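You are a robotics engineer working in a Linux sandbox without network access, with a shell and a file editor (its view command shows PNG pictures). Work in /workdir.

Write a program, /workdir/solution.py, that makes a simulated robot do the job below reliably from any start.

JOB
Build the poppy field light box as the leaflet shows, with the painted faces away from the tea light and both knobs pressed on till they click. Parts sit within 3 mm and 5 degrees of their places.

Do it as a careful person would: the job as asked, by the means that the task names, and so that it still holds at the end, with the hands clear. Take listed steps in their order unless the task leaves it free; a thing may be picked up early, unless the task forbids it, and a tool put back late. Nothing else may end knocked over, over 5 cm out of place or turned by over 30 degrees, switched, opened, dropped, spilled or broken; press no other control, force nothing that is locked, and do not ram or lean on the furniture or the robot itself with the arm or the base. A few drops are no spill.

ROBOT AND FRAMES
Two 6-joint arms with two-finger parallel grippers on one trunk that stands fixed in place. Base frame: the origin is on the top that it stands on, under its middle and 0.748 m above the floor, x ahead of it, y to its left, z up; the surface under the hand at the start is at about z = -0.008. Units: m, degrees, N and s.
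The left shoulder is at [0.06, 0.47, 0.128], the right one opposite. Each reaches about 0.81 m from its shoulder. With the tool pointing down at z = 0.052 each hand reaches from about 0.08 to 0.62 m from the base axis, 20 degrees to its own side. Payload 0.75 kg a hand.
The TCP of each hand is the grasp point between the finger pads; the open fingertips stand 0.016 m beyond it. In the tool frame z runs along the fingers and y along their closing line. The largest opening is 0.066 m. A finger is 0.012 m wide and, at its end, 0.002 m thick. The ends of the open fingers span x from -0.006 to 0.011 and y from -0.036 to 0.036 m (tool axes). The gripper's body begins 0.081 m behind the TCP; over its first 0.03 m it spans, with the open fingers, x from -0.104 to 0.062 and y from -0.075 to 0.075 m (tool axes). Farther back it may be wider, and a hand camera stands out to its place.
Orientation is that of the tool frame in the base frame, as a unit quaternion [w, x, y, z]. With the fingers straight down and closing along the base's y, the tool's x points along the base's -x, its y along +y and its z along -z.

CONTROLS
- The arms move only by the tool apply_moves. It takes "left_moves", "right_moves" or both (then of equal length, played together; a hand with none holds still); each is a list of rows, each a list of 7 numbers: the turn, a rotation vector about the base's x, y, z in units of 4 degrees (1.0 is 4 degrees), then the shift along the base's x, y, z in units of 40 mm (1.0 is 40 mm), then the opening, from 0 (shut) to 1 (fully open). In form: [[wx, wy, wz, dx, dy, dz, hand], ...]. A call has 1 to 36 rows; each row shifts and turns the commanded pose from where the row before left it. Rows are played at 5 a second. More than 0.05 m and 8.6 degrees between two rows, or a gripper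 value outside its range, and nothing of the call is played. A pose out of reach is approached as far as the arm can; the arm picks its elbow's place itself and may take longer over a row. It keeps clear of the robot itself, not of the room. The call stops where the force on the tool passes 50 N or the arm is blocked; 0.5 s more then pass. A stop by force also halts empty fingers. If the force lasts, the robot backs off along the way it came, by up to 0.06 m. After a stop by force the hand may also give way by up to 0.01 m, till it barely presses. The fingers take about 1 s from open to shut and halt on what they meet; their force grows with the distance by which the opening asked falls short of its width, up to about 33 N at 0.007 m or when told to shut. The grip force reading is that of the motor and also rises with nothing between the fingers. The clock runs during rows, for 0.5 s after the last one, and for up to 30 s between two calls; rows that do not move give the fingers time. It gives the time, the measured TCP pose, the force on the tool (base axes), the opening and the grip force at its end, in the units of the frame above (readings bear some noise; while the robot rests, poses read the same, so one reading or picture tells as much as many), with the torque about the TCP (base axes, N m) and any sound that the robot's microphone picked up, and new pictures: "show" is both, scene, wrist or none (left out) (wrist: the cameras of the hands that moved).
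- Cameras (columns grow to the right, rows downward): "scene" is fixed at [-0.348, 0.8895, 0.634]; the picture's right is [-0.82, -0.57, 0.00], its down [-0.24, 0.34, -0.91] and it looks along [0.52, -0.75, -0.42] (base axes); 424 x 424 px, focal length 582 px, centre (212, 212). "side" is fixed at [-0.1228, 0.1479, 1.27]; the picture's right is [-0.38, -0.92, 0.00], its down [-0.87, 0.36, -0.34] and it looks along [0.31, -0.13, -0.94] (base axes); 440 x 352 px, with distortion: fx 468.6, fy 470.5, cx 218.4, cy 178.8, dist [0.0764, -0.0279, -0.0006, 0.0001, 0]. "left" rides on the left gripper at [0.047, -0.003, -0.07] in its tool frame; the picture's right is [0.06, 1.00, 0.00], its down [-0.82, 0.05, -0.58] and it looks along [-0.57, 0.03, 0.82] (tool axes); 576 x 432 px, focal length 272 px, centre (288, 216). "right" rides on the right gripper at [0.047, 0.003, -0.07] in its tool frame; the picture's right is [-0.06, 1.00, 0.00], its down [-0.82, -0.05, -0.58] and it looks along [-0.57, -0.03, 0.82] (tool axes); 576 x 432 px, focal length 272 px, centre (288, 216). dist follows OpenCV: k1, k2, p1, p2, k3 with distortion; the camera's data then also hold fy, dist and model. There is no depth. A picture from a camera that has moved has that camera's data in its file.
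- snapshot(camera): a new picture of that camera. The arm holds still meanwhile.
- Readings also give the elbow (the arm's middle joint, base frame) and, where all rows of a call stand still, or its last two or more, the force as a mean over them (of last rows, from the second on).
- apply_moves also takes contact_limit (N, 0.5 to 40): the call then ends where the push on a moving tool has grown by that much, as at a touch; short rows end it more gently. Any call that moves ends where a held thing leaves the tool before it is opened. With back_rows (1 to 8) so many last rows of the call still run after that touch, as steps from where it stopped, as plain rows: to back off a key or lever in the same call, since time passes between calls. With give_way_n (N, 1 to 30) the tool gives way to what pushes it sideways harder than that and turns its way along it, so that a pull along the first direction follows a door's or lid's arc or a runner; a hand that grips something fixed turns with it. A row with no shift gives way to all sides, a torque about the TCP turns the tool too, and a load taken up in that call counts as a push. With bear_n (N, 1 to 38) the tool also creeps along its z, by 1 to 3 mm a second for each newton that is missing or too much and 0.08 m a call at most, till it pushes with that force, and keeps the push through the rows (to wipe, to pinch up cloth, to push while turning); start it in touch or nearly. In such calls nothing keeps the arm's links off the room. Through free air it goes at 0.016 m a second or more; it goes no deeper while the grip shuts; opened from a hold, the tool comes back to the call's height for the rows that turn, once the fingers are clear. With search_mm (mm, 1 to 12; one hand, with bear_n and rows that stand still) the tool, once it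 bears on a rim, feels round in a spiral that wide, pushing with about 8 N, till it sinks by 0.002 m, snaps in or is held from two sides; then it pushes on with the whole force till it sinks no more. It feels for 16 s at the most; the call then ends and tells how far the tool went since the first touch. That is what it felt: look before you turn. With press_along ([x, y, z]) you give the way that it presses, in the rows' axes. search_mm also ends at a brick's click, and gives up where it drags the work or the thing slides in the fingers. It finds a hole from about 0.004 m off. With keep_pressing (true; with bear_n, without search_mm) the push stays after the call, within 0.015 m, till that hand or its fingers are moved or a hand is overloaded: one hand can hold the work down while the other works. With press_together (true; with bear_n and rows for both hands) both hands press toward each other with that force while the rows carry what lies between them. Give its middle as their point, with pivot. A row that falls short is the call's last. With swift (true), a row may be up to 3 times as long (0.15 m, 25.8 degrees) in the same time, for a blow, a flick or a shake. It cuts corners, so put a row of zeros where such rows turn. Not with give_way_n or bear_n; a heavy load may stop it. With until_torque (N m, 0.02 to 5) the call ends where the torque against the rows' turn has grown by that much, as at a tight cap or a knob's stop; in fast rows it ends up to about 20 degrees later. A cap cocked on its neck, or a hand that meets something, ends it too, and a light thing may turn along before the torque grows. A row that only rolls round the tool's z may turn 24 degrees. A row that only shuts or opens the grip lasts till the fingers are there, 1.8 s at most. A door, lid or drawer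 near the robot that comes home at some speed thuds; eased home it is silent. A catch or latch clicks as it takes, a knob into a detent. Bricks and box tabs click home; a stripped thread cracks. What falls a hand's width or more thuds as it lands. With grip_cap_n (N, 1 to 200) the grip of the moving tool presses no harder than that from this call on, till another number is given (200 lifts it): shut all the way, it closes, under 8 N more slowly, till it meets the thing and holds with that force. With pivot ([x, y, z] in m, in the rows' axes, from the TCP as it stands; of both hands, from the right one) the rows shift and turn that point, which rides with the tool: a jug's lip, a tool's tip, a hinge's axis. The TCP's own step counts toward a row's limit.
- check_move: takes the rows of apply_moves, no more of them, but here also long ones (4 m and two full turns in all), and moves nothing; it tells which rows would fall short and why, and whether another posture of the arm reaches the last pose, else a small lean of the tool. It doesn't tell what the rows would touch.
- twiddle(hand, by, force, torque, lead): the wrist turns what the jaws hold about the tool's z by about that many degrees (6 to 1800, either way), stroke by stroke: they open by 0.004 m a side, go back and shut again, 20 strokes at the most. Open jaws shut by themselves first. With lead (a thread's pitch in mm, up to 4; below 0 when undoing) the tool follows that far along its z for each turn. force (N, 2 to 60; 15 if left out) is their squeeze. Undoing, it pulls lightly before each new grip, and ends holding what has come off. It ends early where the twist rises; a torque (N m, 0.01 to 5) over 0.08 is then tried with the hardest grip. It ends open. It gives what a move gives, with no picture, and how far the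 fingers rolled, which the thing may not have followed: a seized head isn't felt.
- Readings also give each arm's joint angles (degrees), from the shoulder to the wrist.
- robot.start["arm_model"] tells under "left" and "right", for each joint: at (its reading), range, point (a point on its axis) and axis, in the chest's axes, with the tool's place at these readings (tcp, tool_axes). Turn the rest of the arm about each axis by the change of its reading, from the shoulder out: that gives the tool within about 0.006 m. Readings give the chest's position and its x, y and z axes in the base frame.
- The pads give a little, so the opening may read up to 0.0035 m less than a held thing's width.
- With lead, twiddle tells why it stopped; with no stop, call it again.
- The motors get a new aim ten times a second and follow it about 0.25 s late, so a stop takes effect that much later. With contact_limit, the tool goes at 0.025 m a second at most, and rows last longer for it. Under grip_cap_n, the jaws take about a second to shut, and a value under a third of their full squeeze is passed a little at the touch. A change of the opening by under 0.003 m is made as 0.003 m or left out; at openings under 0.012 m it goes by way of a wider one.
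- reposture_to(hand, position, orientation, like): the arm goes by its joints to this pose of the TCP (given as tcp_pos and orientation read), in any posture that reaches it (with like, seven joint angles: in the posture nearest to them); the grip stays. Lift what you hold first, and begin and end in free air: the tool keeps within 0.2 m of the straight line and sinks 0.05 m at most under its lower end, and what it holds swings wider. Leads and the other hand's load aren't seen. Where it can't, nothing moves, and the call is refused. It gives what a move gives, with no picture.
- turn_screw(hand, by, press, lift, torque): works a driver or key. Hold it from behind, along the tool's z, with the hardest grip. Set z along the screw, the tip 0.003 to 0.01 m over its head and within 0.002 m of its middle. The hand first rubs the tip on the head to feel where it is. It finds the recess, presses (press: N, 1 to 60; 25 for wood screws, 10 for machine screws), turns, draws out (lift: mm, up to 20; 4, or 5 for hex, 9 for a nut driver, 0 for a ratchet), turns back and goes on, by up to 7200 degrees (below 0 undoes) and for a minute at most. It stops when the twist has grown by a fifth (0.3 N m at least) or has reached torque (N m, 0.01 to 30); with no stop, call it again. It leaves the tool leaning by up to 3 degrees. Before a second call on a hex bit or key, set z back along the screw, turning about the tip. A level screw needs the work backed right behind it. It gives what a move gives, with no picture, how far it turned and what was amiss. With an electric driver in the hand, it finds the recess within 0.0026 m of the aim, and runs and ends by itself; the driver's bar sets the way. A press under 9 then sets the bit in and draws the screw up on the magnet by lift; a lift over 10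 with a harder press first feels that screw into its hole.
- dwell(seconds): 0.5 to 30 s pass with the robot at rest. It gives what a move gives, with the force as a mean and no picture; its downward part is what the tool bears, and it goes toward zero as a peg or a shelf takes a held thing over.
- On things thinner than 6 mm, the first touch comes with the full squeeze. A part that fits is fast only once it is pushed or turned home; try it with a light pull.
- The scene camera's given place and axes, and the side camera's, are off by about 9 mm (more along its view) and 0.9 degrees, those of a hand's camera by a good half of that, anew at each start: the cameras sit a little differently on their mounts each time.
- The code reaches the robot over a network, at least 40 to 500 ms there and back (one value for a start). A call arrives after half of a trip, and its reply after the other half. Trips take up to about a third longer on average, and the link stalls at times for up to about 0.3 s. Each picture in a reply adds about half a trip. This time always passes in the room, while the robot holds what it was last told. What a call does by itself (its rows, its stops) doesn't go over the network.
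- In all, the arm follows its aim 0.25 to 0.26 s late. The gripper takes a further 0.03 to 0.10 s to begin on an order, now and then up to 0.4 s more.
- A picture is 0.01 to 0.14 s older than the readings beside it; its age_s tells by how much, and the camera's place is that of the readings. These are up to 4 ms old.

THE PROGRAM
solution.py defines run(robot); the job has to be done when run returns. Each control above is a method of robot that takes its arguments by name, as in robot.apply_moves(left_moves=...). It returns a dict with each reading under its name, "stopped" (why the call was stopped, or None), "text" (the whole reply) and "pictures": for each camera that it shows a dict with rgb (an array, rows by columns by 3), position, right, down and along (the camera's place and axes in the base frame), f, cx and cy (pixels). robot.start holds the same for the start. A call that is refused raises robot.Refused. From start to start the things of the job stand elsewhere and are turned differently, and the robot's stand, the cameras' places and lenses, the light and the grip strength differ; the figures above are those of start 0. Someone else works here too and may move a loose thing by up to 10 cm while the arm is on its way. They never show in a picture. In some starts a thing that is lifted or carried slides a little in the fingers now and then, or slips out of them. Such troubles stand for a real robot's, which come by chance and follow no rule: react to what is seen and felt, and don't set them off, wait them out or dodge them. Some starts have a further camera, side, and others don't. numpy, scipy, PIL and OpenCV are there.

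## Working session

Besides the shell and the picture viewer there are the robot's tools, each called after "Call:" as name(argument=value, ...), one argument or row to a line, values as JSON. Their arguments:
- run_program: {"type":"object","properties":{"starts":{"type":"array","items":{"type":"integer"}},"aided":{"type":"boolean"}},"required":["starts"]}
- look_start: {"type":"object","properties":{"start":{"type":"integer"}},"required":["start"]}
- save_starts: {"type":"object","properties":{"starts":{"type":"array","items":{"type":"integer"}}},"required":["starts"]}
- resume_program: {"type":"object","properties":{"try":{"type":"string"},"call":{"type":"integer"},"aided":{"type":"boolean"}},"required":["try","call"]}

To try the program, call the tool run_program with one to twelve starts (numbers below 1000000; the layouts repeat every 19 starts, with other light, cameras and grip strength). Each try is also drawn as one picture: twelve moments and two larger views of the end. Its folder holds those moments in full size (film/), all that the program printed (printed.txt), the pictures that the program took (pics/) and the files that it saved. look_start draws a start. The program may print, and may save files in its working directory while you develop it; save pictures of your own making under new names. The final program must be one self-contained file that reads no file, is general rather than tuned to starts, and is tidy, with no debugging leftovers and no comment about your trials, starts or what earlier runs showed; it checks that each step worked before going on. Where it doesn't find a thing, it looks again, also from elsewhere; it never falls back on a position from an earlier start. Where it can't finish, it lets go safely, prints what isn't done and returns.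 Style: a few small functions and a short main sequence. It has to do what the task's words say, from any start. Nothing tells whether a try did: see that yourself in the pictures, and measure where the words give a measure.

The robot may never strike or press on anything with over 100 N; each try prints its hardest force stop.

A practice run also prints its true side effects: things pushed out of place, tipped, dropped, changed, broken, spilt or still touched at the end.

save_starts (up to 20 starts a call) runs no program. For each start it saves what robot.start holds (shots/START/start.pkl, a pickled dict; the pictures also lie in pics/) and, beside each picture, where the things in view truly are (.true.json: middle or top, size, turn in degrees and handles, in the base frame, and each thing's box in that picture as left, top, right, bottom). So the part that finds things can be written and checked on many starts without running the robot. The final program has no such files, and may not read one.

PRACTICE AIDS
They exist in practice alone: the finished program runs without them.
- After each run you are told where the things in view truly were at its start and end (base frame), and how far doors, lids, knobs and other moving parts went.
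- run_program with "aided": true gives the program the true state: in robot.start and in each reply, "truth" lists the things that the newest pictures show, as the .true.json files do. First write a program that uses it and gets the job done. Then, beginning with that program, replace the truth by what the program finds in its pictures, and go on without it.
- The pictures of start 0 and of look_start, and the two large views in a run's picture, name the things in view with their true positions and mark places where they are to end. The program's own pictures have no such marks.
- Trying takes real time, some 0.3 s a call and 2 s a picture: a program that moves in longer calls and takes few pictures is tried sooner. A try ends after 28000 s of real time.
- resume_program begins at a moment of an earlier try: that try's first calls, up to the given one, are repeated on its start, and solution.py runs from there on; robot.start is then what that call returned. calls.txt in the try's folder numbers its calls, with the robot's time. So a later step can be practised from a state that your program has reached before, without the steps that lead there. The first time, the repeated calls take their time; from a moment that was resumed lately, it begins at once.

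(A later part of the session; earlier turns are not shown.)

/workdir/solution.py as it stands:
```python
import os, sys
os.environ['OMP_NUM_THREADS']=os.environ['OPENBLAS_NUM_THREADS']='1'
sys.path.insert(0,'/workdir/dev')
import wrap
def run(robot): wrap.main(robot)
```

Call:
run_program(
  starts=[653259,267953,777920,376051,833920,724085,988330,882488,775939,683804,967227,555887],
  aided=true,
)

```text
start 653259: the program ran to its end; ended at 1184 s after 470 calls; force stops 0; side effects: none; picture: runs/030_start653259/film.png
truly, at the start (base frame, m): grooved base middle [0.19, 0.002, 0.053], turned -97.0 degrees; green grass panel middle [0.317, 0.211, 0.046], turned -97.0 degrees; red poppy panel middle [0.21, 0.224, 0.046], turned -97.0 degrees; yellow wheat panel middle [0.353, 0.206, 0.046], turned -97.0 degrees; purple hill panel middle [0.281, 0.215, 0.046], turned -97.0 degrees; blue sky panel middle [0.246, 0.22, 0.046], turned -97.0 degrees; side wall middle [0.316, -0.166, 0.04], turned -97.0 degrees; side wall middle [0.31, -0.218, 0.04], turned -97.0 degrees; case roof middle [0.171, -0.232, 0.009], turned -97.0 degrees; electric tea light middle [0.326, -0.306, 0.015], turned -97.0 degrees; dark wooden knob middle [0.251, -0.263, 0.006], turned 105.0 degrees; dark wooden knob middle [0.263, -0.325, 0.009], turned -97.0 degrees; light box leaflet middle [0.513, -0.006, 0.123], turned -97.0 degrees; cut-out board middle [0.281, 0.215, -0.001], turned -97.0 degrees; case parts board middle [0.239, -0.24, -0.002], turned -97.0 degrees; napkin middle [0.309, -0.461, 0.018], its own corners [[0.335, -0.384, -0.008], [0.401, -0.522, -0.003], [0.263, -0.558, -0.01], [0.184, -0.4, -0.009]], 31% lying open
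truly, at the end (base frame, m): grooved base middle [0.189, 0.002, 0.053], turned -97.0 degrees; green grass panel middle [0.125, 0.011, 0.048], turned -97.0 degrees; yellow wheat panel middle [0.165, 0.006, 0.048], turned -97.0 degrees; blue sky panel middle [0.204, 0.0, 0.048], turned -97.0 degrees; side wall middle [0.175, 0.085, 0.054], turned 83.0 degrees; side wall middle [0.154, -0.073, 0.054], turned -97.0 degrees; case roof middle [0.165, 0.006, 0.111], turned -97.0 degrees; electric tea light middle [0.242, -0.005, 0.017], turned 26.0 degrees; dark wooden knob middle [0.175, 0.085, 0.119], turned -68.0 degrees; dark wooden knob middle [0.155, -0.074, 0.119], turned -7.0 degrees; yellow t-shirt middle [0.392, 0.422, 0.012], its own corners (two of the hem, then the upper outer ends) [[0.36, 0.378, -0.008], [0.337, 0.442, -0.008], [0.369, 0.473, -0.009], [0.45, 0.336, -0.009]], the middle of its top edge [0.388, 0.452, 0.02], 29% lying open; napkin middle [0.309, -0.461, 0.018], its own corners [[0.335, -0.384, -0.008], [0.401, -0.522, -0.003], [0.263, -0.558, -0.01], [0.184, -0.4, -0.009]], 31% lying open; cut-out board middle [0.281, 0.215, -0.001], turned -97.0 degrees; case parts board middle [0.239, -0.24, -0.002], turned -97.0 degrees; light box leaflet middle [0.513, -0.006, 0.123], turned -97.0 degrees
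RESULT te1.0 bl0.2 pu0.4 ye1.3 re0.8 gr1.2 si1.2 si1.4 ro1.3 kn1.6 kn1.2  clicks 2
calls 470 pics 115 sim 1184 real 1319 cpu 77

start 267953: the program ran to its end; ended at 1033 s after 429 calls; force stops 0; side effects: none; picture: runs/030_start267953/film.png
truly, at the start (base frame, m): grooved base middle [0.249, -0.006, 0.059], turned -108.0 degrees; green grass panel middle [0.401, 0.202, 0.053], turned -92.0 degrees; red poppy panel middle [0.293, 0.206, 0.053], turned -92.0 degrees; yellow wheat panel middle [0.437, 0.201, 0.053], turned -92.0 degrees; purple hill panel middle [0.365, 0.204, 0.053], turned -92.0 degrees; blue sky panel middle [0.329, 0.205, 0.053], turned -92.0 degrees; side wall middle [0.414, -0.178, 0.047], turned -95.0 degrees; side wall middle [0.409, -0.23, 0.047], turned -95.0 degrees; case roof middle [0.271, -0.248, 0.015], turned -95.0 degrees; electric tea light middle [0.422, -0.276, 0.021], turned 158.0 degrees; dark wooden knob middle [0.37, -0.285, 0.015], turned -95.0 degrees; dark wooden knob middle [0.385, -0.356, 0.012], turned -22.0 degrees; cut-out board middle [0.365, 0.204, 0.006], turned -92.0 degrees; case parts board middle [0.339, -0.254, 0.005], turned -95.0 degrees; light box leaflet middle [0.602, -0.038, 0.129], turned -95.0 degrees; napkin middle [0.415, -0.473, 0.024], its own corners [[0.439, -0.396, -0.001], [0.508, -0.531, 0.004], [0.371, -0.572, -0.003], [0.289, -0.416, -0.003]], 31% lying open
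truly, at the end (base frame, m): grooved base middle [0.249, -0.007, 0.059], turned -108.0 degrees; green grass panel middle [0.188, 0.013, 0.055], turned -108.0 degrees; red poppy panel middle [0.207, 0.007, 0.055], turned -108.0 degrees; yellow wheat panel middle [0.226, 0.001, 0.055], turned -108.0 degrees; purple hill panel middle [0.245, -0.005, 0.055], turned -108.0 degrees; blue sky panel middle [0.264, -0.011, 0.055], turned -108.0 degrees; side wall middle [0.251, 0.077, 0.061], turned -108.0 degrees; side wall middle [0.201, -0.076, 0.061], turned -108.0 degrees; case roof middle [0.226, 0.0, 0.118], turned -108.0 degrees; electric tea light middle [0.301, -0.024, 0.023], turned -130.0 degrees; dark wooden knob middle [0.25, 0.077, 0.125], turned -165.0 degrees; dark wooden knob middle [0.201, -0.076, 0.125], turned -174.0 degrees; case parts board middle [0.339, -0.254, 0.005], turned -95.0 degrees; yellow t-shirt middle [0.474, 0.412, 0.019], its own corners (two of the hem, then the upper outer ends) [[0.442, 0.367, -0.002], [0.418, 0.43, -0.002], [0.45, 0.462, -0.003], [0.534, 0.327, -0.002]], the middle of its top edge [0.469, 0.441, 0.026], 29% lying open; napkin middle [0.415, -0.473, 0.024], its own corners [[0.439, -0.396, -0.001], [0.508, -0.531, 0.004], [0.371, -0.572, -0.003], [0.289, -0.416, -0.003]], 30% lying open; cut-out board middle [0.365, 0.204, 0.006], turned -92.0 degrees
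RESULT te1.0 bl1.4 pu1.3 ye1.3 re1.3 gr1.3 si1.3 si1.1 ro1.5 kn1.0 kn1.3  clicks 2
calls 429 pics 113 sim 1032 real 1103 cpu 76

start 777920: the program ran to its end; ended at 1042 s after 430 calls; force stops 0; side effects: none; picture: runs/030_start777920/film.png
truly, at the start (base frame, m): grooved base middle [0.181, -0.006, 0.061], turned 169.0 degrees; green grass panel middle [0.282, 0.203, 0.054], turned -89.0 degrees; red poppy panel middle [0.174, 0.201, 0.054], turned -89.0 degrees; yellow wheat panel middle [0.318, 0.204, 0.054], turned -89.0 degrees; purple hill panel middle [0.246, 0.203, 0.054], turned -89.0 degrees; blue sky panel middle [0.21, 0.202, 0.054], turned -89.0 degrees; side wall middle [0.342, -0.165, 0.048], turned -89.0 degrees; side wall middle [0.343, -0.217, 0.048], turned -89.0 degrees; case roof middle [0.208, -0.25, 0.016], turned -89.0 degrees; electric tea light middle [0.371, -0.302, 0.022], turned -89.0 degrees; dark wooden knob middle [0.311, -0.276, 0.016], turned -89.0 degrees; dark wooden knob middle [0.312, -0.33, 0.016], turned -89.0 degrees; light box leaflet middle [0.52, -0.053, 0.131], turned -89.0 degrees; cut-out board middle [0.246, 0.203, 0.007], turned -89.0 degrees; case parts board middle [0.276, -0.249, 0.006], turned -89.0 degrees; napkin middle [0.377, -0.458, 0.025], its own corners [[0.391, -0.379, 0.0], [0.476, -0.505, 0.005], [0.344, -0.561, -0.002], [0.245, -0.416, -0.001]], 31% lying open
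truly, at the end (base frame, m): grooved base middle [0.249, -0.007, 0.061], turned 168.0 degrees; green grass panel middle [0.263, 0.056, 0.056], turned 168.0 degrees; red poppy panel middle [0.258, 0.037, 0.056], turned 168.0 degrees; yellow wheat panel middle [0.255, 0.017, 0.056], turned 168.0 degrees; purple hill panel middle [0.251, -0.002, 0.056], turned 168.0 degrees; blue sky panel middle [0.246, -0.022, 0.056], turned 168.0 degrees; side wall middle [0.175, 0.034, 0.062], turned 168.0 degrees; side wall middle [0.333, 0.0, 0.062], turned 168.0 degrees; case roof middle [0.255, 0.018, 0.119], turned -12.0 degrees; electric tea light middle [0.237, -0.061, 0.024], turned -160.0 degrees; dark wooden knob middle [0.332, 0.0, 0.126], turned 117.0 degrees; dark wooden knob middle [0.176, 0.034, 0.126], turned 159.0 degrees; yellow t-shirt middle [0.336, 0.428, 0.02], its own corners (two of the hem, then the upper outer ends) [[0.309, 0.38, -0.001], [0.278, 0.439, 0.0], [0.306, 0.475, -0.001], [0.405, 0.35, -0.001]], the middle of its top edge [0.328, 0.457, 0.028], 29% lying open; napkin middle [0.377, -0.458, 0.025], its own corners [[0.391, -0.379, 0.0], [0.476, -0.505, 0.005], [0.344, -0.561, -0.002], [0.245, -0.416, -0.001]], 31% lying open; case parts board middle [0.276, -0.249, 0.006], turned -89.0 degrees; cut-out board middle [0.246, 0.203, 0.007], turned -89.0 degrees
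RESULT te2.2 bl0.3 pu1.0 ye0.9 re0.4 gr0.8 si1.0 si1.0 ro1.0 kn0.1 kn0.9  clicks 2
calls 430 pics 110 sim 1041 real 1106 cpu 74

start 376051: the program ran to its end; ended at 1098 s after 477 calls; force stops 0; side effects: none; picture: runs/030_start376051/film.png
truly, at the start (base frame, m): grooved base middle [0.181, -0.007, 0.061], turned 169.0 degrees; green grass panel middle [0.282, 0.203, 0.054], turned -89.0 degrees; red poppy panel middle [0.174, 0.201, 0.054], turned -89.0 degrees; yellow wheat panel middle [0.318, 0.204, 0.054], turned -89.0 degrees; purple hill panel middle [0.246, 0.202, 0.054], turned -89.0 degrees; blue sky panel middle [0.21, 0.202, 0.054], turned -89.0 degrees; side wall middle [0.342, -0.166, 0.048], turned -89.0 degrees; side wall middle [0.343, -0.218, 0.048], turned -89.0 degrees; case roof middle [0.208, -0.25, 0.016], turned -89.0 degrees; electric tea light middle [0.371, -0.302, 0.022], turned -89.0 degrees; dark wooden knob middle [0.31, -0.276, 0.016], turned -89.0 degrees; dark wooden knob middle [0.312, -0.33, 0.016], turned -89.0 degrees; napkin middle [0.376, -0.458, 0.025], its own corners [[0.391, -0.379, 0.0], [0.475, -0.506, 0.005], [0.344, -0.561, -0.002], [0.244, -0.416, -0.001]], 31% lying open; light box leaflet middle [0.519, -0.053, 0.131], turned -89.0 degrees; case parts board middle [0.276, -0.249, 0.006], turned -89.0 degrees; cut-out board middle [0.246, 0.202, 0.007], turned -89.0 degrees
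truly, at the end (base frame, m): grooved base middle [0.18, -0.008, 0.061], turned 168.0 degrees; green grass panel middle [0.194, 0.055, 0.056], turned 168.0 degrees; red poppy panel middle [0.19, 0.035, 0.056], turned 168.0 degrees; yellow wheat panel middle [0.185, 0.016, 0.056], turned 168.0 degrees; purple hill panel middle [0.181, -0.003, 0.056], turned 168.0 degrees; blue sky panel middle [0.177, -0.023, 0.056], turned 168.0 degrees; side wall middle [0.107, 0.032, 0.062], turned -11.0 degrees; side wall middle [0.264, -0.001, 0.062], turned 169.0 degrees; case roof middle [0.185, 0.017, 0.119], turned 168.0 degrees; electric tea light middle [0.17, -0.061, 0.024], turned -161.0 degrees; dark wooden knob middle [0.107, 0.033, 0.126], turned -20.0 degrees; dark wooden knob middle [0.264, 0.0, 0.126], turned 39.0 degrees; yellow t-shirt middle [0.336, 0.428, 0.02], its own corners (two of the hem, then the upper outer ends) [[0.309, 0.379, -0.001], [0.278, 0.439, 0.0], [0.306, 0.475, -0.001], [0.405, 0.35, -0.001]], the middle of its top edge [0.328, 0.456, 0.028], 29% lying open; napkin middle [0.376, -0.458, 0.025], its own corners [[0.391, -0.379, 0.0], [0.475, -0.506, 0.005], [0.344, -0.561, -0.002], [0.244, -0.416, -0.001]], 31% lying open; case parts board middle [0.276, -0.249, 0.006], turned -89.0 degrees; cut-out board middle [0.247, 0.203, 0.007], turned -89.0 degrees
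RESULT te2.1 bl0.3 pu0.1 ye0.5 re1.2 gr0.8 si1.1 si1.0 ro0.6 kn0.1 kn0.6  clicks 2
calls 477 pics 111 sim 1098 real 1210 cpu 66

start 833920: the program ran to its end; ended at 1223 s after 423 calls; force stops 0; side effects: none; picture: runs/030_start833920/film.png
truly, at the start (base frame, m): grooved base middle [0.217, 0.009, 0.06], turned -90.0 degrees; green grass panel middle [0.256, 0.24, 0.053], turned -90.0 degrees; red poppy panel middle [0.148, 0.24, 0.053], turned -90.0 degrees; yellow wheat panel middle [0.292, 0.241, 0.053], turned -90.0 degrees; purple hill panel middle [0.22, 0.24, 0.053], turned -90.0 degrees; blue sky panel middle [0.184, 0.24, 0.053], turned -90.0 degrees; side wall middle [0.321, -0.144, 0.047], turned -87.0 degrees; side wall middle [0.324, -0.196, 0.047], turned -87.0 degrees; case roof middle [0.19, -0.233, 0.016], turned -87.0 degrees; electric tea light middle [0.364, -0.246, 0.022], turned -72.0 degrees; dark wooden knob middle [0.293, -0.256, 0.016], turned -87.0 degrees; dark wooden knob middle [0.308, -0.325, 0.013], turned 32.0 degrees; light box leaflet middle [0.49, 0.059, 0.13], turned -87.0 degrees; napkin middle [0.364, -0.436, 0.025], its own corners [[0.376, -0.356, -0.001], [0.464, -0.481, 0.004], [0.334, -0.54, -0.003], [0.231, -0.397, -0.002]], 31% lying open; cut-out board middle [0.22, 0.24, 0.006], turned -90.0 degrees; case parts board middle [0.258, -0.23, 0.005], turned -87.0 degrees
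truly, at the end (base frame, m): grooved base middle [0.217, 0.009, 0.06], turned -90.0 degrees; green grass panel middle [0.152, 0.009, 0.055], turned -90.0 degrees; red poppy panel middle [0.172, 0.01, 0.055], turned -90.0 degrees; yellow wheat panel middle [0.192, 0.01, 0.055], turned -90.0 degrees; purple hill panel middle [0.212, 0.009, 0.055], turned -90.0 degrees; blue sky panel middle [0.232, 0.009, 0.055], turned -90.0 degrees; side wall middle [0.193, 0.089, 0.061], turned -90.0 degrees; side wall middle [0.191, -0.072, 0.061], turned -90.0 degrees; case roof middle [0.192, 0.009, 0.118], turned -90.0 degrees; electric tea light middle [0.271, 0.009, 0.024], turned -142.0 degrees; dark wooden knob middle [0.192, 0.089, 0.126], turned -137.0 degrees; dark wooden knob middle [0.192, -0.071, 0.126], turned 28.0 degrees; napkin middle [0.364, -0.436, 0.025], its own corners [[0.376, -0.356, -0.001], [0.464, -0.481, 0.005], [0.334, -0.54, -0.003], [0.231, -0.397, -0.002]], 30% lying open; yellow t-shirt middle [0.298, 0.448, 0.019], its own corners (two of the hem, then the upper outer ends) [[0.273, 0.399, -0.001], [0.24, 0.458, -0.001], [0.267, 0.495, -0.002], [0.37, 0.373, -0.002]], the middle of its top edge [0.289, 0.477, 0.027], 29% lying open; case parts board middle [0.257, -0.23, 0.005], turned -87.0 degrees; cut-out board middle [0.221, 0.24, 0.006], turned -90.0 degrees
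RESULT te0.6 bl0.0 pu0.0 ye1.0 re1.0 gr0.0 si1.0 si1.4 ro0.0 kn1.0 kn1.0  clicks 2
calls 423 pics 113 sim 1222 real 1291 cpu 71

start 724085: the program ran to its end; ended at 1185 s after 447 calls; force stops 0; side effects: none; picture: runs/030_start724085/film.png
truly, at the start (base frame, m): grooved base middle [0.278, 0.036, 0.061], turned -101.0 degrees; green grass panel middle [0.32, 0.262, 0.054], turned -90.0 degrees; red poppy panel middle [0.212, 0.261, 0.054], turned -90.0 degrees; yellow wheat panel middle [0.356, 0.262, 0.054], turned -90.0 degrees; purple hill panel middle [0.284, 0.262, 0.054], turned -90.0 degrees; blue sky panel middle [0.248, 0.261, 0.054], turned -90.0 degrees; side wall middle [0.371, -0.121, 0.048], turned -89.0 degrees; side wall middle [0.371, -0.173, 0.048], turned -89.0 degrees; case roof middle [0.236, -0.204, 0.016], turned -89.0 degrees; electric tea light middle [0.376, -0.293, 0.022], turned -166.0 degrees; dark wooden knob middle [0.327, -0.209, 0.013], turned 110.0 degrees; dark wooden knob middle [0.327, -0.303, 0.013], turned -4.0 degrees; case parts board middle [0.304, -0.203, 0.006], turned -89.0 degrees; cut-out board middle [0.284, 0.262, 0.007], turned -90.0 degrees; light box leaflet middle [0.546, 0.036, 0.131], turned -89.0 degrees; napkin middle [0.402, -0.414, 0.025], its own corners [[0.417, -0.334, 0.0], [0.501, -0.462, 0.005], [0.368, -0.516, -0.002], [0.271, -0.37, -0.001]], 31% lying open
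truly, at the end (base frame, m): grooved base middle [0.279, 0.033, 0.061], turned -101.0 degrees; green grass panel middle [0.215, 0.045, 0.056], turned -101.0 degrees; red poppy panel middle [0.235, 0.041, 0.056], turned -101.0 degrees; yellow wheat panel middle [0.254, 0.038, 0.056], turned -101.0 degrees; blue sky panel middle [0.294, 0.031, 0.056], turned -101.0 degrees; side wall middle [0.27, 0.115, 0.062], turned 79.0 degrees; side wall middle [0.24, -0.041, 0.062], turned 79.0 degrees; case roof middle [0.254, 0.038, 0.119], turned -101.0 degrees; electric tea light middle [0.332, 0.022, 0.024], turned -47.0 degrees; dark wooden knob middle [0.269, 0.116, 0.126], turned -122.0 degrees; dark wooden knob middle [0.239, -0.041, 0.126], turned -84.0 degrees; napkin middle [0.402, -0.414, 0.025], its own corners [[0.417, -0.334, 0.0], [0.501, -0.462, 0.005], [0.368, -0.516, -0.002], [0.27, -0.37, -0.001]], 31% lying open; cut-out board middle [0.284, 0.262, 0.007], turned -90.0 degrees; yellow t-shirt middle [0.371, 0.473, 0.02], its own corners (two of the hem, then the upper outer ends) [[0.344, 0.425, -0.001], [0.313, 0.485, 0.0], [0.341, 0.52, -0.001], [0.439, 0.395, -0.001]], the middle of its top edge [0.363, 0.502, 0.028], 29% lying open; case parts board middle [0.303, -0.203, 0.006], turned -89.0 degrees; light box leaflet middle [0.546, 0.036, 0.131], turned -89.0 degrees
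RESULT te1.8 bl0.9 pu1.0 ye0.5 re0.6 gr0.4 si1.4 si0.9 ro0.5 kn0.8 kn0.3  clicks 2
calls 447 pics 119 sim 1184 real 1270 cpu 70

start 988330: the program ran to its end; ended at 1067 s after 439 calls; force stops 0; side effects: none; picture: runs/030_start988330/film.png
truly, at the start (base frame, m): grooved base middle [0.224, 0.042, 0.053], turned -13.0 degrees; green grass panel middle [0.251, 0.258, 0.046], turned -89.0 degrees; red poppy panel middle [0.143, 0.255, 0.046], turned -89.0 degrees; yellow wheat panel middle [0.287, 0.259, 0.046], turned -89.0 degrees; purple hill panel middle [0.215, 0.257, 0.046], turned -89.0 degrees; blue sky panel middle [0.179, 0.256, 0.046], turned -89.0 degrees; side wall middle [0.321, -0.132, 0.04], turned -88.0 degrees; side wall middle [0.323, -0.184, 0.04], turned -88.0 degrees; case roof middle [0.188, -0.219, 0.009], turned -88.0 degrees; electric tea light middle [0.343, -0.285, 0.015], turned -173.0 degrees; dark wooden knob middle [0.273, -0.229, 0.006], turned -176.0 degrees; dark wooden knob middle [0.294, -0.297, 0.009], turned -88.0 degrees; case parts board middle [0.256, -0.217, -0.002], turned -88.0 degrees; light box leaflet middle [0.49, 0.031, 0.123], turned -88.0 degrees; cut-out board middle [0.215, 0.257, -0.001], turned -89.0 degrees; napkin middle [0.361, -0.424, 0.018], its own corners [[0.374, -0.344, -0.008], [0.462, -0.469, -0.003], [0.331, -0.527, -0.01], [0.229, -0.384, -0.009]], 31% lying open
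truly, at the end (base frame, m): grooved base middle [0.222, 0.042, 0.053], turned -12.0 degrees; green grass panel middle [0.209, -0.022, 0.048], turned -12.0 degrees; blue sky panel middle [0.226, 0.056, 0.048], turned -12.0 degrees; side wall middle [0.139, 0.035, 0.054], turned 167.0 degrees; side wall middle [0.296, 0.001, 0.054], turned 168.0 degrees; case roof middle [0.218, 0.018, 0.111], turned -12.0 degrees; electric tea light middle [0.234, 0.095, 0.017], turned 156.0 degrees; dark wooden knob middle [0.295, 0.001, 0.119], turned -31.0 degrees; dark wooden knob middle [0.139, 0.034, 0.119], turned 160.0 degrees; napkin middle [0.361, -0.424, 0.018], its own corners [[0.374, -0.344, -0.008], [0.462, -0.469, -0.003], [0.331, -0.527, -0.01], [0.229, -0.384, -0.009]], 31% lying open; yellow t-shirt middle [0.301, 0.461, 0.012], its own corners (two of the hem, then the upper outer ends) [[0.276, 0.412, -0.008], [0.243, 0.472, -0.008], [0.27, 0.508, -0.009], [0.372, 0.386, -0.009]], the middle of its top edge [0.292, 0.49, 0.02], 29% lying open; cut-out board middle [0.216, 0.257, -0.001], turned -88.0 degrees; case parts board middle [0.256, -0.217, -0.002], turned -87.0 degrees; light box leaflet middle [0.49, 0.031, 0.123], turned -88.0 degrees
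RESULT te1.0 bl1.1 pu0.1 ye0.6 re0.4 gr0.7 si1.0 si1.0 ro1.3 kn1.1 kn1.0  clicks 2
calls 439 pics 117 sim 1067 real 1197 cpu 67

start 882488: the program ran to its end; ended at 1167 s after 461 calls; force stops 0; side effects: none; picture: runs/030_start882488/film.png
truly, at the start (base frame, m): grooved base middle [0.279, 0.036, 0.061], turned -101.0 degrees; green grass panel middle [0.32, 0.262, 0.054], turned -90.0 degrees; red poppy panel middle [0.212, 0.261, 0.054], turned -90.0 degrees; yellow wheat panel middle [0.356, 0.262, 0.054], turned -90.0 degrees; purple hill panel middle [0.284, 0.261, 0.054], turned -90.0 degrees; blue sky panel middle [0.248, 0.261, 0.054], turned -90.0 degrees; side wall middle [0.371, -0.121, 0.048], turned -89.0 degrees; side wall middle [0.371, -0.173, 0.048], turned -89.0 degrees; case roof middle [0.236, -0.204, 0.016], turned -89.0 degrees; electric tea light middle [0.376, -0.293, 0.022], turned -166.0 degrees; dark wooden knob middle [0.326, -0.209, 0.013], turned 110.0 degrees; dark wooden knob middle [0.327, -0.303, 0.013], turned -4.0 degrees; case parts board middle [0.304, -0.203, 0.006], turned -89.0 degrees; light box leaflet middle [0.546, 0.036, 0.131], turned -89.0 degrees; cut-out board middle [0.284, 0.261, 0.007], turned -90.0 degrees; napkin middle [0.402, -0.414, 0.025], its own corners [[0.417, -0.334, 0.0], [0.5, -0.462, 0.005], [0.368, -0.516, -0.002], [0.27, -0.37, -0.001]], 31% lying open
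truly, at the end (base frame, m): grooved base middle [0.279, 0.038, 0.061], turned -101.0 degrees; green grass panel middle [0.215, 0.051, 0.056], turned -101.0 degrees; red poppy panel middle [0.235, 0.047, 0.056], turned -101.0 degrees; yellow wheat panel middle [0.255, 0.044, 0.056], turned -101.0 degrees; purple hill panel middle [0.274, 0.039, 0.056], turned -101.0 degrees; blue sky panel middle [0.294, 0.035, 0.056], turned -101.0 degrees; side wall middle [0.269, 0.122, 0.062], turned 79.0 degrees; side wall middle [0.24, -0.036, 0.062], turned 80.0 degrees; case roof middle [0.255, 0.043, 0.119], turned -101.0 degrees; electric tea light middle [0.332, 0.028, 0.024], turned -43.0 degrees; dark wooden knob middle [0.27, 0.122, 0.126], turned -118.0 degrees; dark wooden knob middle [0.239, -0.036, 0.126], turned 18.0 degrees; napkin middle [0.402, -0.414, 0.025], its own corners [[0.417, -0.334, 0.0], [0.5, -0.462, 0.005], [0.368, -0.516, -0.002], [0.27, -0.37, -0.001]], 31% lying open; cut-out board middle [0.284, 0.261, 0.007], turned -90.0 degrees; yellow t-shirt middle [0.371, 0.472, 0.02], its own corners (two of the hem, then the upper outer ends) [[0.344, 0.425, -0.001], [0.313, 0.485, 0.0], [0.342, 0.52, -0.001], [0.44, 0.394, -0.001]], the middle of its top edge [0.363, 0.501, 0.028], 29% lying open; case parts board middle [0.303, -0.203, 0.006], turned -89.0 degrees
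RESULT te1.7 bl0.3 pu0.1 ye1.3 re0.4 gr0.6 si1.0 si0.9 ro0.6 kn0.8 kn0.3  clicks 2
calls 461 pics 117 sim 1166 real 1300 cpu 76

start 775939: the program ran to its end; ended at 1187 s after 480 calls; force stops 0; side effects: none; picture: runs/030_start775939/film.png
truly, at the start (base frame, m): grooved base middle [0.293, -0.039, 0.059], turned -95.0 degrees; green grass panel middle [0.342, 0.179, 0.053], turned -89.0 degrees; red poppy panel middle [0.234, 0.177, 0.053], turned -89.0 degrees; yellow wheat panel middle [0.378, 0.18, 0.053], turned -89.0 degrees; purple hill panel middle [0.306, 0.178, 0.053], turned -89.0 degrees; blue sky panel middle [0.27, 0.178, 0.053], turned -89.0 degrees; side wall middle [0.389, -0.191, 0.047], turned -89.0 degrees; side wall middle [0.39, -0.243, 0.047], turned -89.0 degrees; case roof middle [0.254, -0.275, 0.015], turned -89.0 degrees; electric tea light middle [0.417, -0.327, 0.021], turned -89.0 degrees; dark wooden knob middle [0.356, -0.301, 0.015], turned -89.0 degrees; dark wooden knob middle [0.355, -0.36, 0.012], turned -110.0 degrees; cut-out board middle [0.306, 0.178, 0.006], turned -89.0 degrees; case parts board middle [0.322, -0.274, 0.005], turned -89.0 degrees; light box leaflet middle [0.563, -0.033, 0.129], turned -89.0 degrees; napkin middle [0.421, -0.484, 0.024], its own corners [[0.436, -0.404, -0.001], [0.52, -0.532, 0.004], [0.388, -0.587, -0.003], [0.29, -0.44, -0.003]], 31% lying open
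truly, at the end (base frame, m): grooved base middle [0.293, -0.038, 0.059], turned -95.0 degrees; green grass panel middle [0.229, -0.032, 0.055], turned -95.0 degrees; red poppy panel middle [0.249, -0.033, 0.055], turned -95.0 degrees; blue sky panel middle [0.308, -0.039, 0.055], turned -95.0 degrees; side wall middle [0.277, 0.044, 0.061], turned -96.0 degrees; side wall middle [0.261, -0.115, 0.061], turned -95.0 degrees; case roof middle [0.268, -0.035, 0.118], turned 85.0 degrees; electric tea light middle [0.347, -0.043, 0.023], turned -66.0 degrees; dark wooden knob middle [0.276, 0.044, 0.125], turned 79.0 degrees; dark wooden knob middle [0.261, -0.115, 0.125], turned -33.0 degrees; yellow t-shirt middle [0.387, 0.402, 0.019], its own corners (two of the hem, then the upper outer ends) [[0.36, 0.354, -0.002], [0.329, 0.414, -0.002], [0.357, 0.45, -0.003], [0.455, 0.325, -0.002]], the middle of its top edge [0.379, 0.431, 0.026], 29% lying open; case parts board middle [0.322, -0.274, 0.005], turned -89.0 degrees; napkin middle [0.421, -0.484, 0.024], its own corners [[0.436, -0.404, -0.001], [0.52, -0.532, 0.004], [0.388, -0.587, -0.003], [0.29, -0.44, -0.003]], 31% lying open; cut-out board middle [0.306, 0.178, 0.006], turned -89.0 degrees; light box leaflet middle [0.563, -0.033, 0.129], turned -89.0 degrees
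RESULT te0.7 bl1.0 pu1.1 ye1.5 re1.7 gr1.3 si2.1 si0.9 ro1.3 kn1.4 kn1.1  clicks 2
calls 480 pics 114 sim 1186 real 1321 cpu 63

start 683804: the program ran to its end; ended at 1061 s after 452 calls; force stops 0; side effects: none; picture: runs/030_start683804/film.png
truly, at the start (base frame, m): grooved base middle [0.272, 0.019, 0.058], turned -173.0 degrees; green grass panel middle [0.287, 0.223, 0.051], turned -92.0 degrees; red poppy panel middle [0.179, 0.226, 0.051], turned -92.0 degrees; yellow wheat panel middle [0.323, 0.222, 0.051], turned -92.0 degrees; purple hill panel middle [0.251, 0.224, 0.051], turned -92.0 degrees; blue sky panel middle [0.215, 0.225, 0.051], turned -92.0 degrees; side wall middle [0.328, -0.148, 0.045], turned -92.0 degrees; side wall middle [0.327, -0.2, 0.045], turned -92.0 degrees; case roof middle [0.19, -0.226, 0.013], turned -92.0 degrees; electric tea light middle [0.324, -0.27, 0.019], turned 46.0 degrees; dark wooden knob middle [0.33, -0.325, 0.01], turned 22.0 degrees; dark wooden knob middle [0.266, -0.317, 0.01], turned -143.0 degrees; napkin middle [0.348, -0.442, 0.022], its own corners [[0.367, -0.363, -0.003], [0.445, -0.494, 0.002], [0.311, -0.543, -0.005], [0.219, -0.393, -0.005]], 31% lying open; case parts board middle [0.258, -0.228, 0.003], turned -92.0 degrees; light box leaflet middle [0.511, 0.022, 0.127], turned -91.0 degrees; cut-out board middle [0.251, 0.224, 0.004], turned -92.0 degrees
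truly, at the end (base frame, m): grooved base middle [0.27, 0.02, 0.058], turned -173.0 degrees; green grass panel middle [0.261, 0.085, 0.053], turned -173.0 degrees; red poppy panel middle [0.264, 0.065, 0.053], turned -174.0 degrees; yellow wheat panel middle [0.266, 0.045, 0.053], turned -173.0 degrees; purple hill panel middle [0.268, 0.025, 0.053], turned -173.0 degrees; blue sky panel middle [0.271, 0.005, 0.053], turned -173.0 degrees; side wall middle [0.346, 0.054, 0.059], turned 6.0 degrees; side wall middle [0.186, 0.036, 0.059], turned -173.0 degrees; case roof middle [0.267, 0.045, 0.116], turned 7.0 degrees; electric tea light middle [0.278, -0.033, 0.025], turned 72.0 degrees; dark wooden knob middle [0.187, 0.035, 0.124], turned 35.0 degrees; dark wooden knob middle [0.346, 0.054, 0.123], turned -121.0 degrees; napkin middle [0.348, -0.442, 0.022], its own corners [[0.367, -0.363, -0.003], [0.445, -0.494, 0.002], [0.311, -0.543, -0.005], [0.219, -0.393, -0.005]], 31% lying open; yellow t-shirt middle [0.351, 0.445, 0.017], its own corners (two of the hem, then the upper outer ends) [[0.322, 0.398, -0.004], [0.294, 0.459, -0.004], [0.323, 0.493, -0.004], [0.417, 0.364, -0.004]], the middle of its top edge [0.344, 0.474, 0.025], 29% lying open; cut-out board middle [0.251, 0.224, 0.004], turned -92.0 degrees; case parts board middle [0.258, -0.228, 0.003], turned -92.0 degrees
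RESULT te2.8/13 bl0.8 pu1.4 ye1.0 re0.6 gr1.2 si0.7 si1.8 ro0.2 kn0.7 kn1.1  clicks 2
calls 452 pics 115 sim 1061 real 1196 cpu 68

start 967227: the program ran to its end; ended at 1105 s after 469 calls; force stops 0; side effects: none; picture: runs/030_start967227/film.png
truly, at the start (base frame, m): grooved base middle [0.272, 0.019, 0.058], turned -173.0 degrees; green grass panel middle [0.287, 0.223, 0.051], turned -92.0 degrees; red poppy panel middle [0.179, 0.226, 0.051], turned -92.0 degrees; yellow wheat panel middle [0.323, 0.222, 0.051], turned -92.0 degrees; purple hill panel middle [0.251, 0.224, 0.051], turned -92.0 degrees; blue sky panel middle [0.215, 0.225, 0.051], turned -92.0 degrees; side wall middle [0.328, -0.148, 0.045], turned -92.0 degrees; side wall middle [0.327, -0.2, 0.045], turned -92.0 degrees; case roof middle [0.19, -0.226, 0.013], turned -92.0 degrees; electric tea light middle [0.324, -0.27, 0.019], turned 46.0 degrees; dark wooden knob middle [0.329, -0.326, 0.01], turned 21.0 degrees; dark wooden knob middle [0.266, -0.317, 0.01], turned -143.0 degrees; light box leaflet middle [0.511, 0.022, 0.127], turned -91.0 degrees; case parts board middle [0.258, -0.228, 0.003], turned -92.0 degrees; cut-out board middle [0.251, 0.224, 0.004], turned -92.0 degrees; napkin middle [0.348, -0.442, 0.022], its own corners [[0.367, -0.363, -0.003], [0.445, -0.494, 0.002], [0.311, -0.543, -0.005], [0.219, -0.393, -0.005]], 31% lying open
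truly, at the end (base frame, m): grooved base middle [0.269, 0.019, 0.058], turned -173.0 degrees; green grass panel middle [0.26, 0.083, 0.053], turned -172.0 degrees; red poppy panel middle [0.263, 0.064, 0.053], turned -173.0 degrees; yellow wheat panel middle [0.265, 0.043, 0.053], turned -173.0 degrees; purple hill panel middle [0.269, 0.024, 0.053], turned -173.0 degrees; side wall middle [0.344, 0.054, 0.059], turned 8.0 degrees; side wall middle [0.186, 0.033, 0.059], turned -172.0 degrees; case roof middle [0.266, 0.043, 0.116], turned 8.0 degrees; electric tea light middle [0.275, -0.035, 0.021], turned 52.0 degrees; dark wooden knob middle [0.186, 0.033, 0.123], turned 32.0 degrees; dark wooden knob middle [0.345, 0.054, 0.123], turned -97.0 degrees; napkin middle [0.348, -0.442, 0.022], its own corners [[0.367, -0.363, -0.003], [0.445, -0.494, 0.002], [0.311, -0.543, -0.005], [0.219, -0.393, -0.005]], 31% lying open; yellow t-shirt middle [0.351, 0.445, 0.017], its own corners (two of the hem, then the upper outer ends) [[0.322, 0.398, -0.004], [0.294, 0.459, -0.004], [0.323, 0.493, -0.004], [0.417, 0.364, -0.004]], the middle of its top edge [0.344, 0.474, 0.025], 29% lying open; cut-out board middle [0.252, 0.224, 0.004], turned -91.0 degrees; case parts board middle [0.258, -0.228, 0.003], turned -92.0 degrees; light box leaflet middle [0.511, 0.022, 0.127], turned -91.0 degrees
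RESULT te1.8 bl0.8 pu0.6 ye1.3 re0.6 gr1.2 si1.4 si1.2 ro0.8 kn0.6 kn1.2  clicks 2
calls 469 pics 113 sim 1105 real 1214 cpu 69

start 555887: the program ran to its end; ended at 1102 s after 417 calls; force stops 0; side effects: none; picture: runs/030_start555887/film.png
truly, at the start (base frame, m): grooved base middle [0.184, 0.004, 0.055], turned -167.0 degrees; green grass panel middle [0.294, 0.211, 0.048], turned -95.0 degrees; red poppy panel middle [0.186, 0.22, 0.048], turned -95.0 degrees; yellow wheat panel middle [0.33, 0.208, 0.048], turned -95.0 degrees; purple hill panel middle [0.258, 0.214, 0.048], turned -95.0 degrees; blue sky panel middle [0.222, 0.217, 0.048], turned -95.0 degrees; side wall middle [0.31, -0.164, 0.042], turned -95.0 degrees; side wall middle [0.306, -0.216, 0.042], turned -95.0 degrees; case roof middle [0.168, -0.235, 0.01], turned -95.0 degrees; electric tea light middle [0.338, -0.289, 0.016], turned 30.0 degrees; dark wooden knob middle [0.266, -0.289, 0.007], turned 160.0 degrees; dark wooden knob middle [0.26, -0.25, 0.007], turned 112.0 degrees; light box leaflet middle [0.499, -0.025, 0.124], turned -95.0 degrees; cut-out board middle [0.258, 0.214, 0.001], turned -95.0 degrees; case parts board middle [0.236, -0.24, 0.0], turned -95.0 degrees; napkin middle [0.314, -0.459, 0.019], its own corners [[0.337, -0.381, -0.006], [0.407, -0.516, -0.001], [0.271, -0.558, -0.008], [0.187, -0.403, -0.007]], 31% lying open
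truly, at the end (base frame, m): grooved base middle [0.183, 0.004, 0.055], turned -167.0 degrees; green grass panel middle [0.168, 0.068, 0.05], turned -167.0 degrees; red poppy panel middle [0.173, 0.049, 0.05], turned -167.0 degrees; yellow wheat panel middle [0.178, 0.029, 0.05], turned -167.0 degrees; purple hill panel middle [0.182, 0.01, 0.05], turned -167.0 degrees; blue sky panel middle [0.187, -0.01, 0.05], turned -167.0 degrees; side wall middle [0.255, 0.047, 0.056], turned 13.0 degrees; side wall middle [0.099, 0.01, 0.056], turned -166.0 degrees; case roof middle [0.178, 0.029, 0.113], turned -167.0 degrees; electric tea light middle [0.195, -0.049, 0.018], turned 121.0 degrees; dark wooden knob middle [0.099, 0.011, 0.12], turned 0.0 degrees; dark wooden knob middle [0.255, 0.047, 0.12], turned -98.0 degrees; yellow t-shirt middle [0.366, 0.426, 0.014], its own corners (two of the hem, then the upper outer ends) [[0.335, 0.381, -0.007], [0.31, 0.444, -0.007], [0.341, 0.476, -0.007], [0.427, 0.342, -0.007]], the middle of its top edge [0.361, 0.456, 0.022], 29% lying open; napkin middle [0.314, -0.459, 0.019], its own corners [[0.337, -0.381, -0.006], [0.407, -0.516, -0.001], [0.271, -0.558, -0.008], [0.187, -0.403, -0.007]], 31% lying open; case parts board middle [0.235, -0.241, 0.0], turned -95.0 degrees; cut-out board middle [0.258, 0.214, 0.001], turned -95.0 degrees
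RESULT te1.7 bl0.9 pu1.1 ye0.9 re1.2 gr0.8 si0.8 si0.6 ro0.9 kn0.7 kn0.8  clicks 2
calls 417 pics 111 sim 1101 real 1191 cpu 61
```

```bash
cd /workdir && cp dev/final_v8.py solution.py; grep -H "left the tool\|TROUBLE\|thud" runs/030_*/dev.txt | cut -c6-170 | head -50
```

```text
030_start376051/dev.txt:   ! 255 ['stopped in row 6 (right hand): the held thing left the tool; the commanded pose is now the measured one']
030_start376051/dev.txt:  TROUBLE 255 the right arm stopped: stopped in row 6 (right hand): the held thing left the tool; the commanded pose is now the measured one
030_start683804/dev.txt:  TROUBLE 245 the green panel does not go in
030_start988330/dev.txt:  TROUBLE 46 the tea light has moved
030_start988330/dev.txt:  TROUBLE 56 no free way for the left arm
```

```bash
cd /workdir
awk '/^STEP 0/,/^STEP 1/' runs/030_start683804/dev.txt | cut -c1-170; grep -n "MOVED.*electric" runs/030_start683804/dev.txt; echo ----; grep -n -B8 -A16 "TROUBLE 255" runs/030_start376051/dev.txt | cut -c1-170
```

```text
STEP 0 c54 tea light
PLAN c54 tea light right tilt 0/0 base [ 0. 54.  9.]
  travel c55 right [ 35.   1. 118.   6.  60. -41.] err [ 0.1  0.1 -0.1 -0.1 -0.3  0.2]
  ev071 c56 r  ok  tea light [40.5 66.8  6. ] yaw 91.2 tilt 0.0 match 0.95 on parts board n [75] S0 0.1s
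  settle 0.81 in 0
  settle 0.97 in 1
 squeeze c60 0 -> 36.3 F 4.4
  travel c63 right [ 61.  25.  65.   6.  90. -43.] err [ 0.1 -0.2  0.2  0.1 -0.1 -0.3]
  travel c64 left [  38.   31.   77.   41.   80. -103.] err [-0.   0.  -0.1 -0.2 -0.2  0.2]
  ev072 c65 l  ok  base [275.9  14.   -0. ] yaw -173.3 tilt 0.0 match 0.94 on table n [384] S0 0.1s
  ev073 c65 l  ok  tea light [-1.4 -0.1 24.1] yaw -100.0 tilt 178.9 match 0.85 on right tool n [42] S0 0.0s
  ev074 c65 l  ok  tea light [-1.5 -0.1 24.1] yaw -100.0 tilt 178.9 match 0.85 on right tool n [42] S0 0.0s
 measure c65 in base [  1.2  53.5 155.9] in tool [-1.4 -0.1 24.1]
 BIAS light 0 -1.2 -0.6 -0.3
  settle 1.38 in 0
 lower c65 z154.9 err [-1.   0.9  1. ] [ 0.8 -0.8  0.4]
  settle 0.44 in 0
 lower c66 z21.0 err [ 0.1  0.4 -0.2] [-0.1 -0.1  0.2]
  ev075 c68 l+r  ok  base [275.8  13.9  -0. ] yaw -173.3 tilt 0.0 match 0.92 on table n [368, 171] S0 0.2s
  ev076 c68 l+r  ok  tea light [-0.6  0.2 24.5] yaw -100.0 tilt 178.8 match 0.76 on right tool n [25, 69] S0 0.1s
  ev077 c68 l+r  ok  tea light [-0.8  0.2 24.8] yaw -100.0 tilt 178.1 match 0.77 on right tool n [24, 70] S0 0.1s
 measure c68 in base [-0.1 54.2 20.5] in tool [-0.6  0.2 24.5]
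 BIAS light 1 -0.7 -0.9 -0.9
  settle 0.27 in 3
 lower c71 z19.0 err [ 0.1 -0.1 -0.6] [-0.2  0.  -0.4]
 lower c72 z11.0 err [-0.4  0.1  0.8] [-0.   0.   0.2]
 lower c73 z9.0 err [-0.8  0.2 -1.1] [0.  0.  0.1]
  ev078 c75 l+r  ok  base [275.7  13.9  -0. ] yaw -173.3 tilt 0.0 match 0.93 on table n [355, 160] S0 0.3s
  ev079 c75 l+r  ok  tea light [-0.9  0.1 24.3] yaw -100.0 tilt 178.4 match 0.79 on right tool n [15, 57] S0 0.1s
  ev080 c75 l+r  ok  tea light [-1.5  0.1 24.8] yaw -100.0 tilt 177.6 match 0.78 on right tool n [14, 57] S0 0.1s
 measure c75 in base [ 0.7 53.8  8.1] in tool [-0.9  0.1 24.3]
 BIAS light 0 -0.4 -0.7 -0.5
 OFFSET c75 tea light aside 0.7 above -0.8
 squeeze c76 45 -> 45.1 F 0.0
  MOVED c80 electric tea l [-46. 236.   2.] at [278. -34.  21.] yaw 73.0 tilt 0
  ev081 c81 l+r  ok  base [275.7  13.9  -0. ] yaw -173.3 tilt 0.0 match 0.93 on table n [369, 305] S0 0.3s
  ev082 c81 l+r  ok  tea light [ 0.9 53.8  8.4] yaw -159.9 tilt 0.6 match 0.88 on base n [46, 64] S0 0.1s
 OFFSET c81 tea light aside 0.9 above -0.4
STEP 1 c81 blue panel
146:  MOVED c80 electric tea l [-46. 236.   2.] at [278. -34.  21.] yaw 73.0 tilt 0
633:  MOVED c402 electric tea l [4. 2. 4.] at [282. -32.  25.] yaw 73.0 tilt 14
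700:  MOVED c446 electric tea l [-4. -1.  0.] at [278. -33.  25.] yaw 72.0 tilt 13
----
367-  travel c249 left [ 25.  -5.  85.  -0. 100.   0.] err [ 0.3 -0.   0.4 -0.1  0.2  0.1]
368-  travel c250 right [41. 21. 77.  6. 92. 39.] err [-0.2 -0.2  0.6  0.  -0.4 -0.5]
369-  ev132 c251 r  ok  parts board [ 282.3 -247.7   -0. ] yaw -88.7 tilt 0.0 match 0.96 on table n [62] S0 0.1s
370-  ev133 c251 r  ok  side wall [-81.7  68.1   6. ] yaw 89.9 tilt 0.0 match 0.96 on parts board n [62] S0 0.0s
371-  settle 0.39 in 0
372-  settle 1.05 in 0
373- squeeze c254 0 -> 13.2 F 33.5
374-   ! 255 ['stopped in row 6 (right hand): the held thing left the tool; the commanded pose is now the measured one']
375:  TROUBLE 255 the right arm stopped: stopped in row 6 (right hand): the held thing left the tool; the commanded pose is now the measured one
376- squeeze c256 0 -> 0.0 F 25.5
377-  travel c258 right [ 46.   9.  78.  -0. 103. -14.] err [-0.6  0.4 -0.4  0.7  0.6 -0.4]
378-  ev134 c259 r  ok  base [185.9  -4.6   0. ] yaw 168.9 tilt 0.0 match 0.95 on table n [123] S0 0.1s
379-  ev135 c259 r  ok  parts board [ 282.  -247.8   -0. ] yaw -88.7 tilt 0.0 match 0.86 on table n [121] S0 0.0s
380-  ev136 c259 r  ok  panel rack [253.2 204.1   0. ] yaw -88.7 tilt 0.0 match 0.97 on table n [85] S0 0.0s
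381-  ev137 c259 r  ok  roof [  0.1 -68.4   6. ] yaw 179.6 tilt 0.0 match 0.87 on parts board n [91] S0 0.1s
382-  ev138 c259 r  ok  side wall [-30.   68.3   6. ] yaw 89.9 tilt 0.0 match 0.96 on parts board n [113] S0 0.1s
383-  ev139 c259 r  ok  knob [27.9 34.3  6. ] yaw 88.8 tilt 0.0 match 0.99 on parts board n [32] S0 0.1s
384-  ev140 c259 r G37 ok  side wall [-81.8  68.    5.8] yaw 90.0 tilt 0.2 match 0.95 on parts board n [117] S0 2.8s
385-  ev141 c259 r  ok  side wall [-81.8  67.9   5.8] yaw 90.0 tilt 0.2 match 0.96 on parts board n [116] S0 0.1s
386-PLAN c259 side wall right tilt 10/10 table [320. -10.   0.]
387-  travel c260 right [53.  5. 98. -9. 72. 53.] err [ 0.4 -0.6  0.2 -0.6 -0.4  0.1]
388-  ev142 c261 r  ok  parts board [ 282.1 -247.9   -0. ] yaw -88.7 tilt 0.0 match 0.96 on table n [59] S0 0.1s
389-  ev143 c261 r  ok  side wall [-82.   68.4   5.5] yaw 90.0 tilt 0.1 match 0.98 on parts board n [86] S0 0.0s
390-  settle 1.18 in 0
391-  settle 0.62 in 0
```

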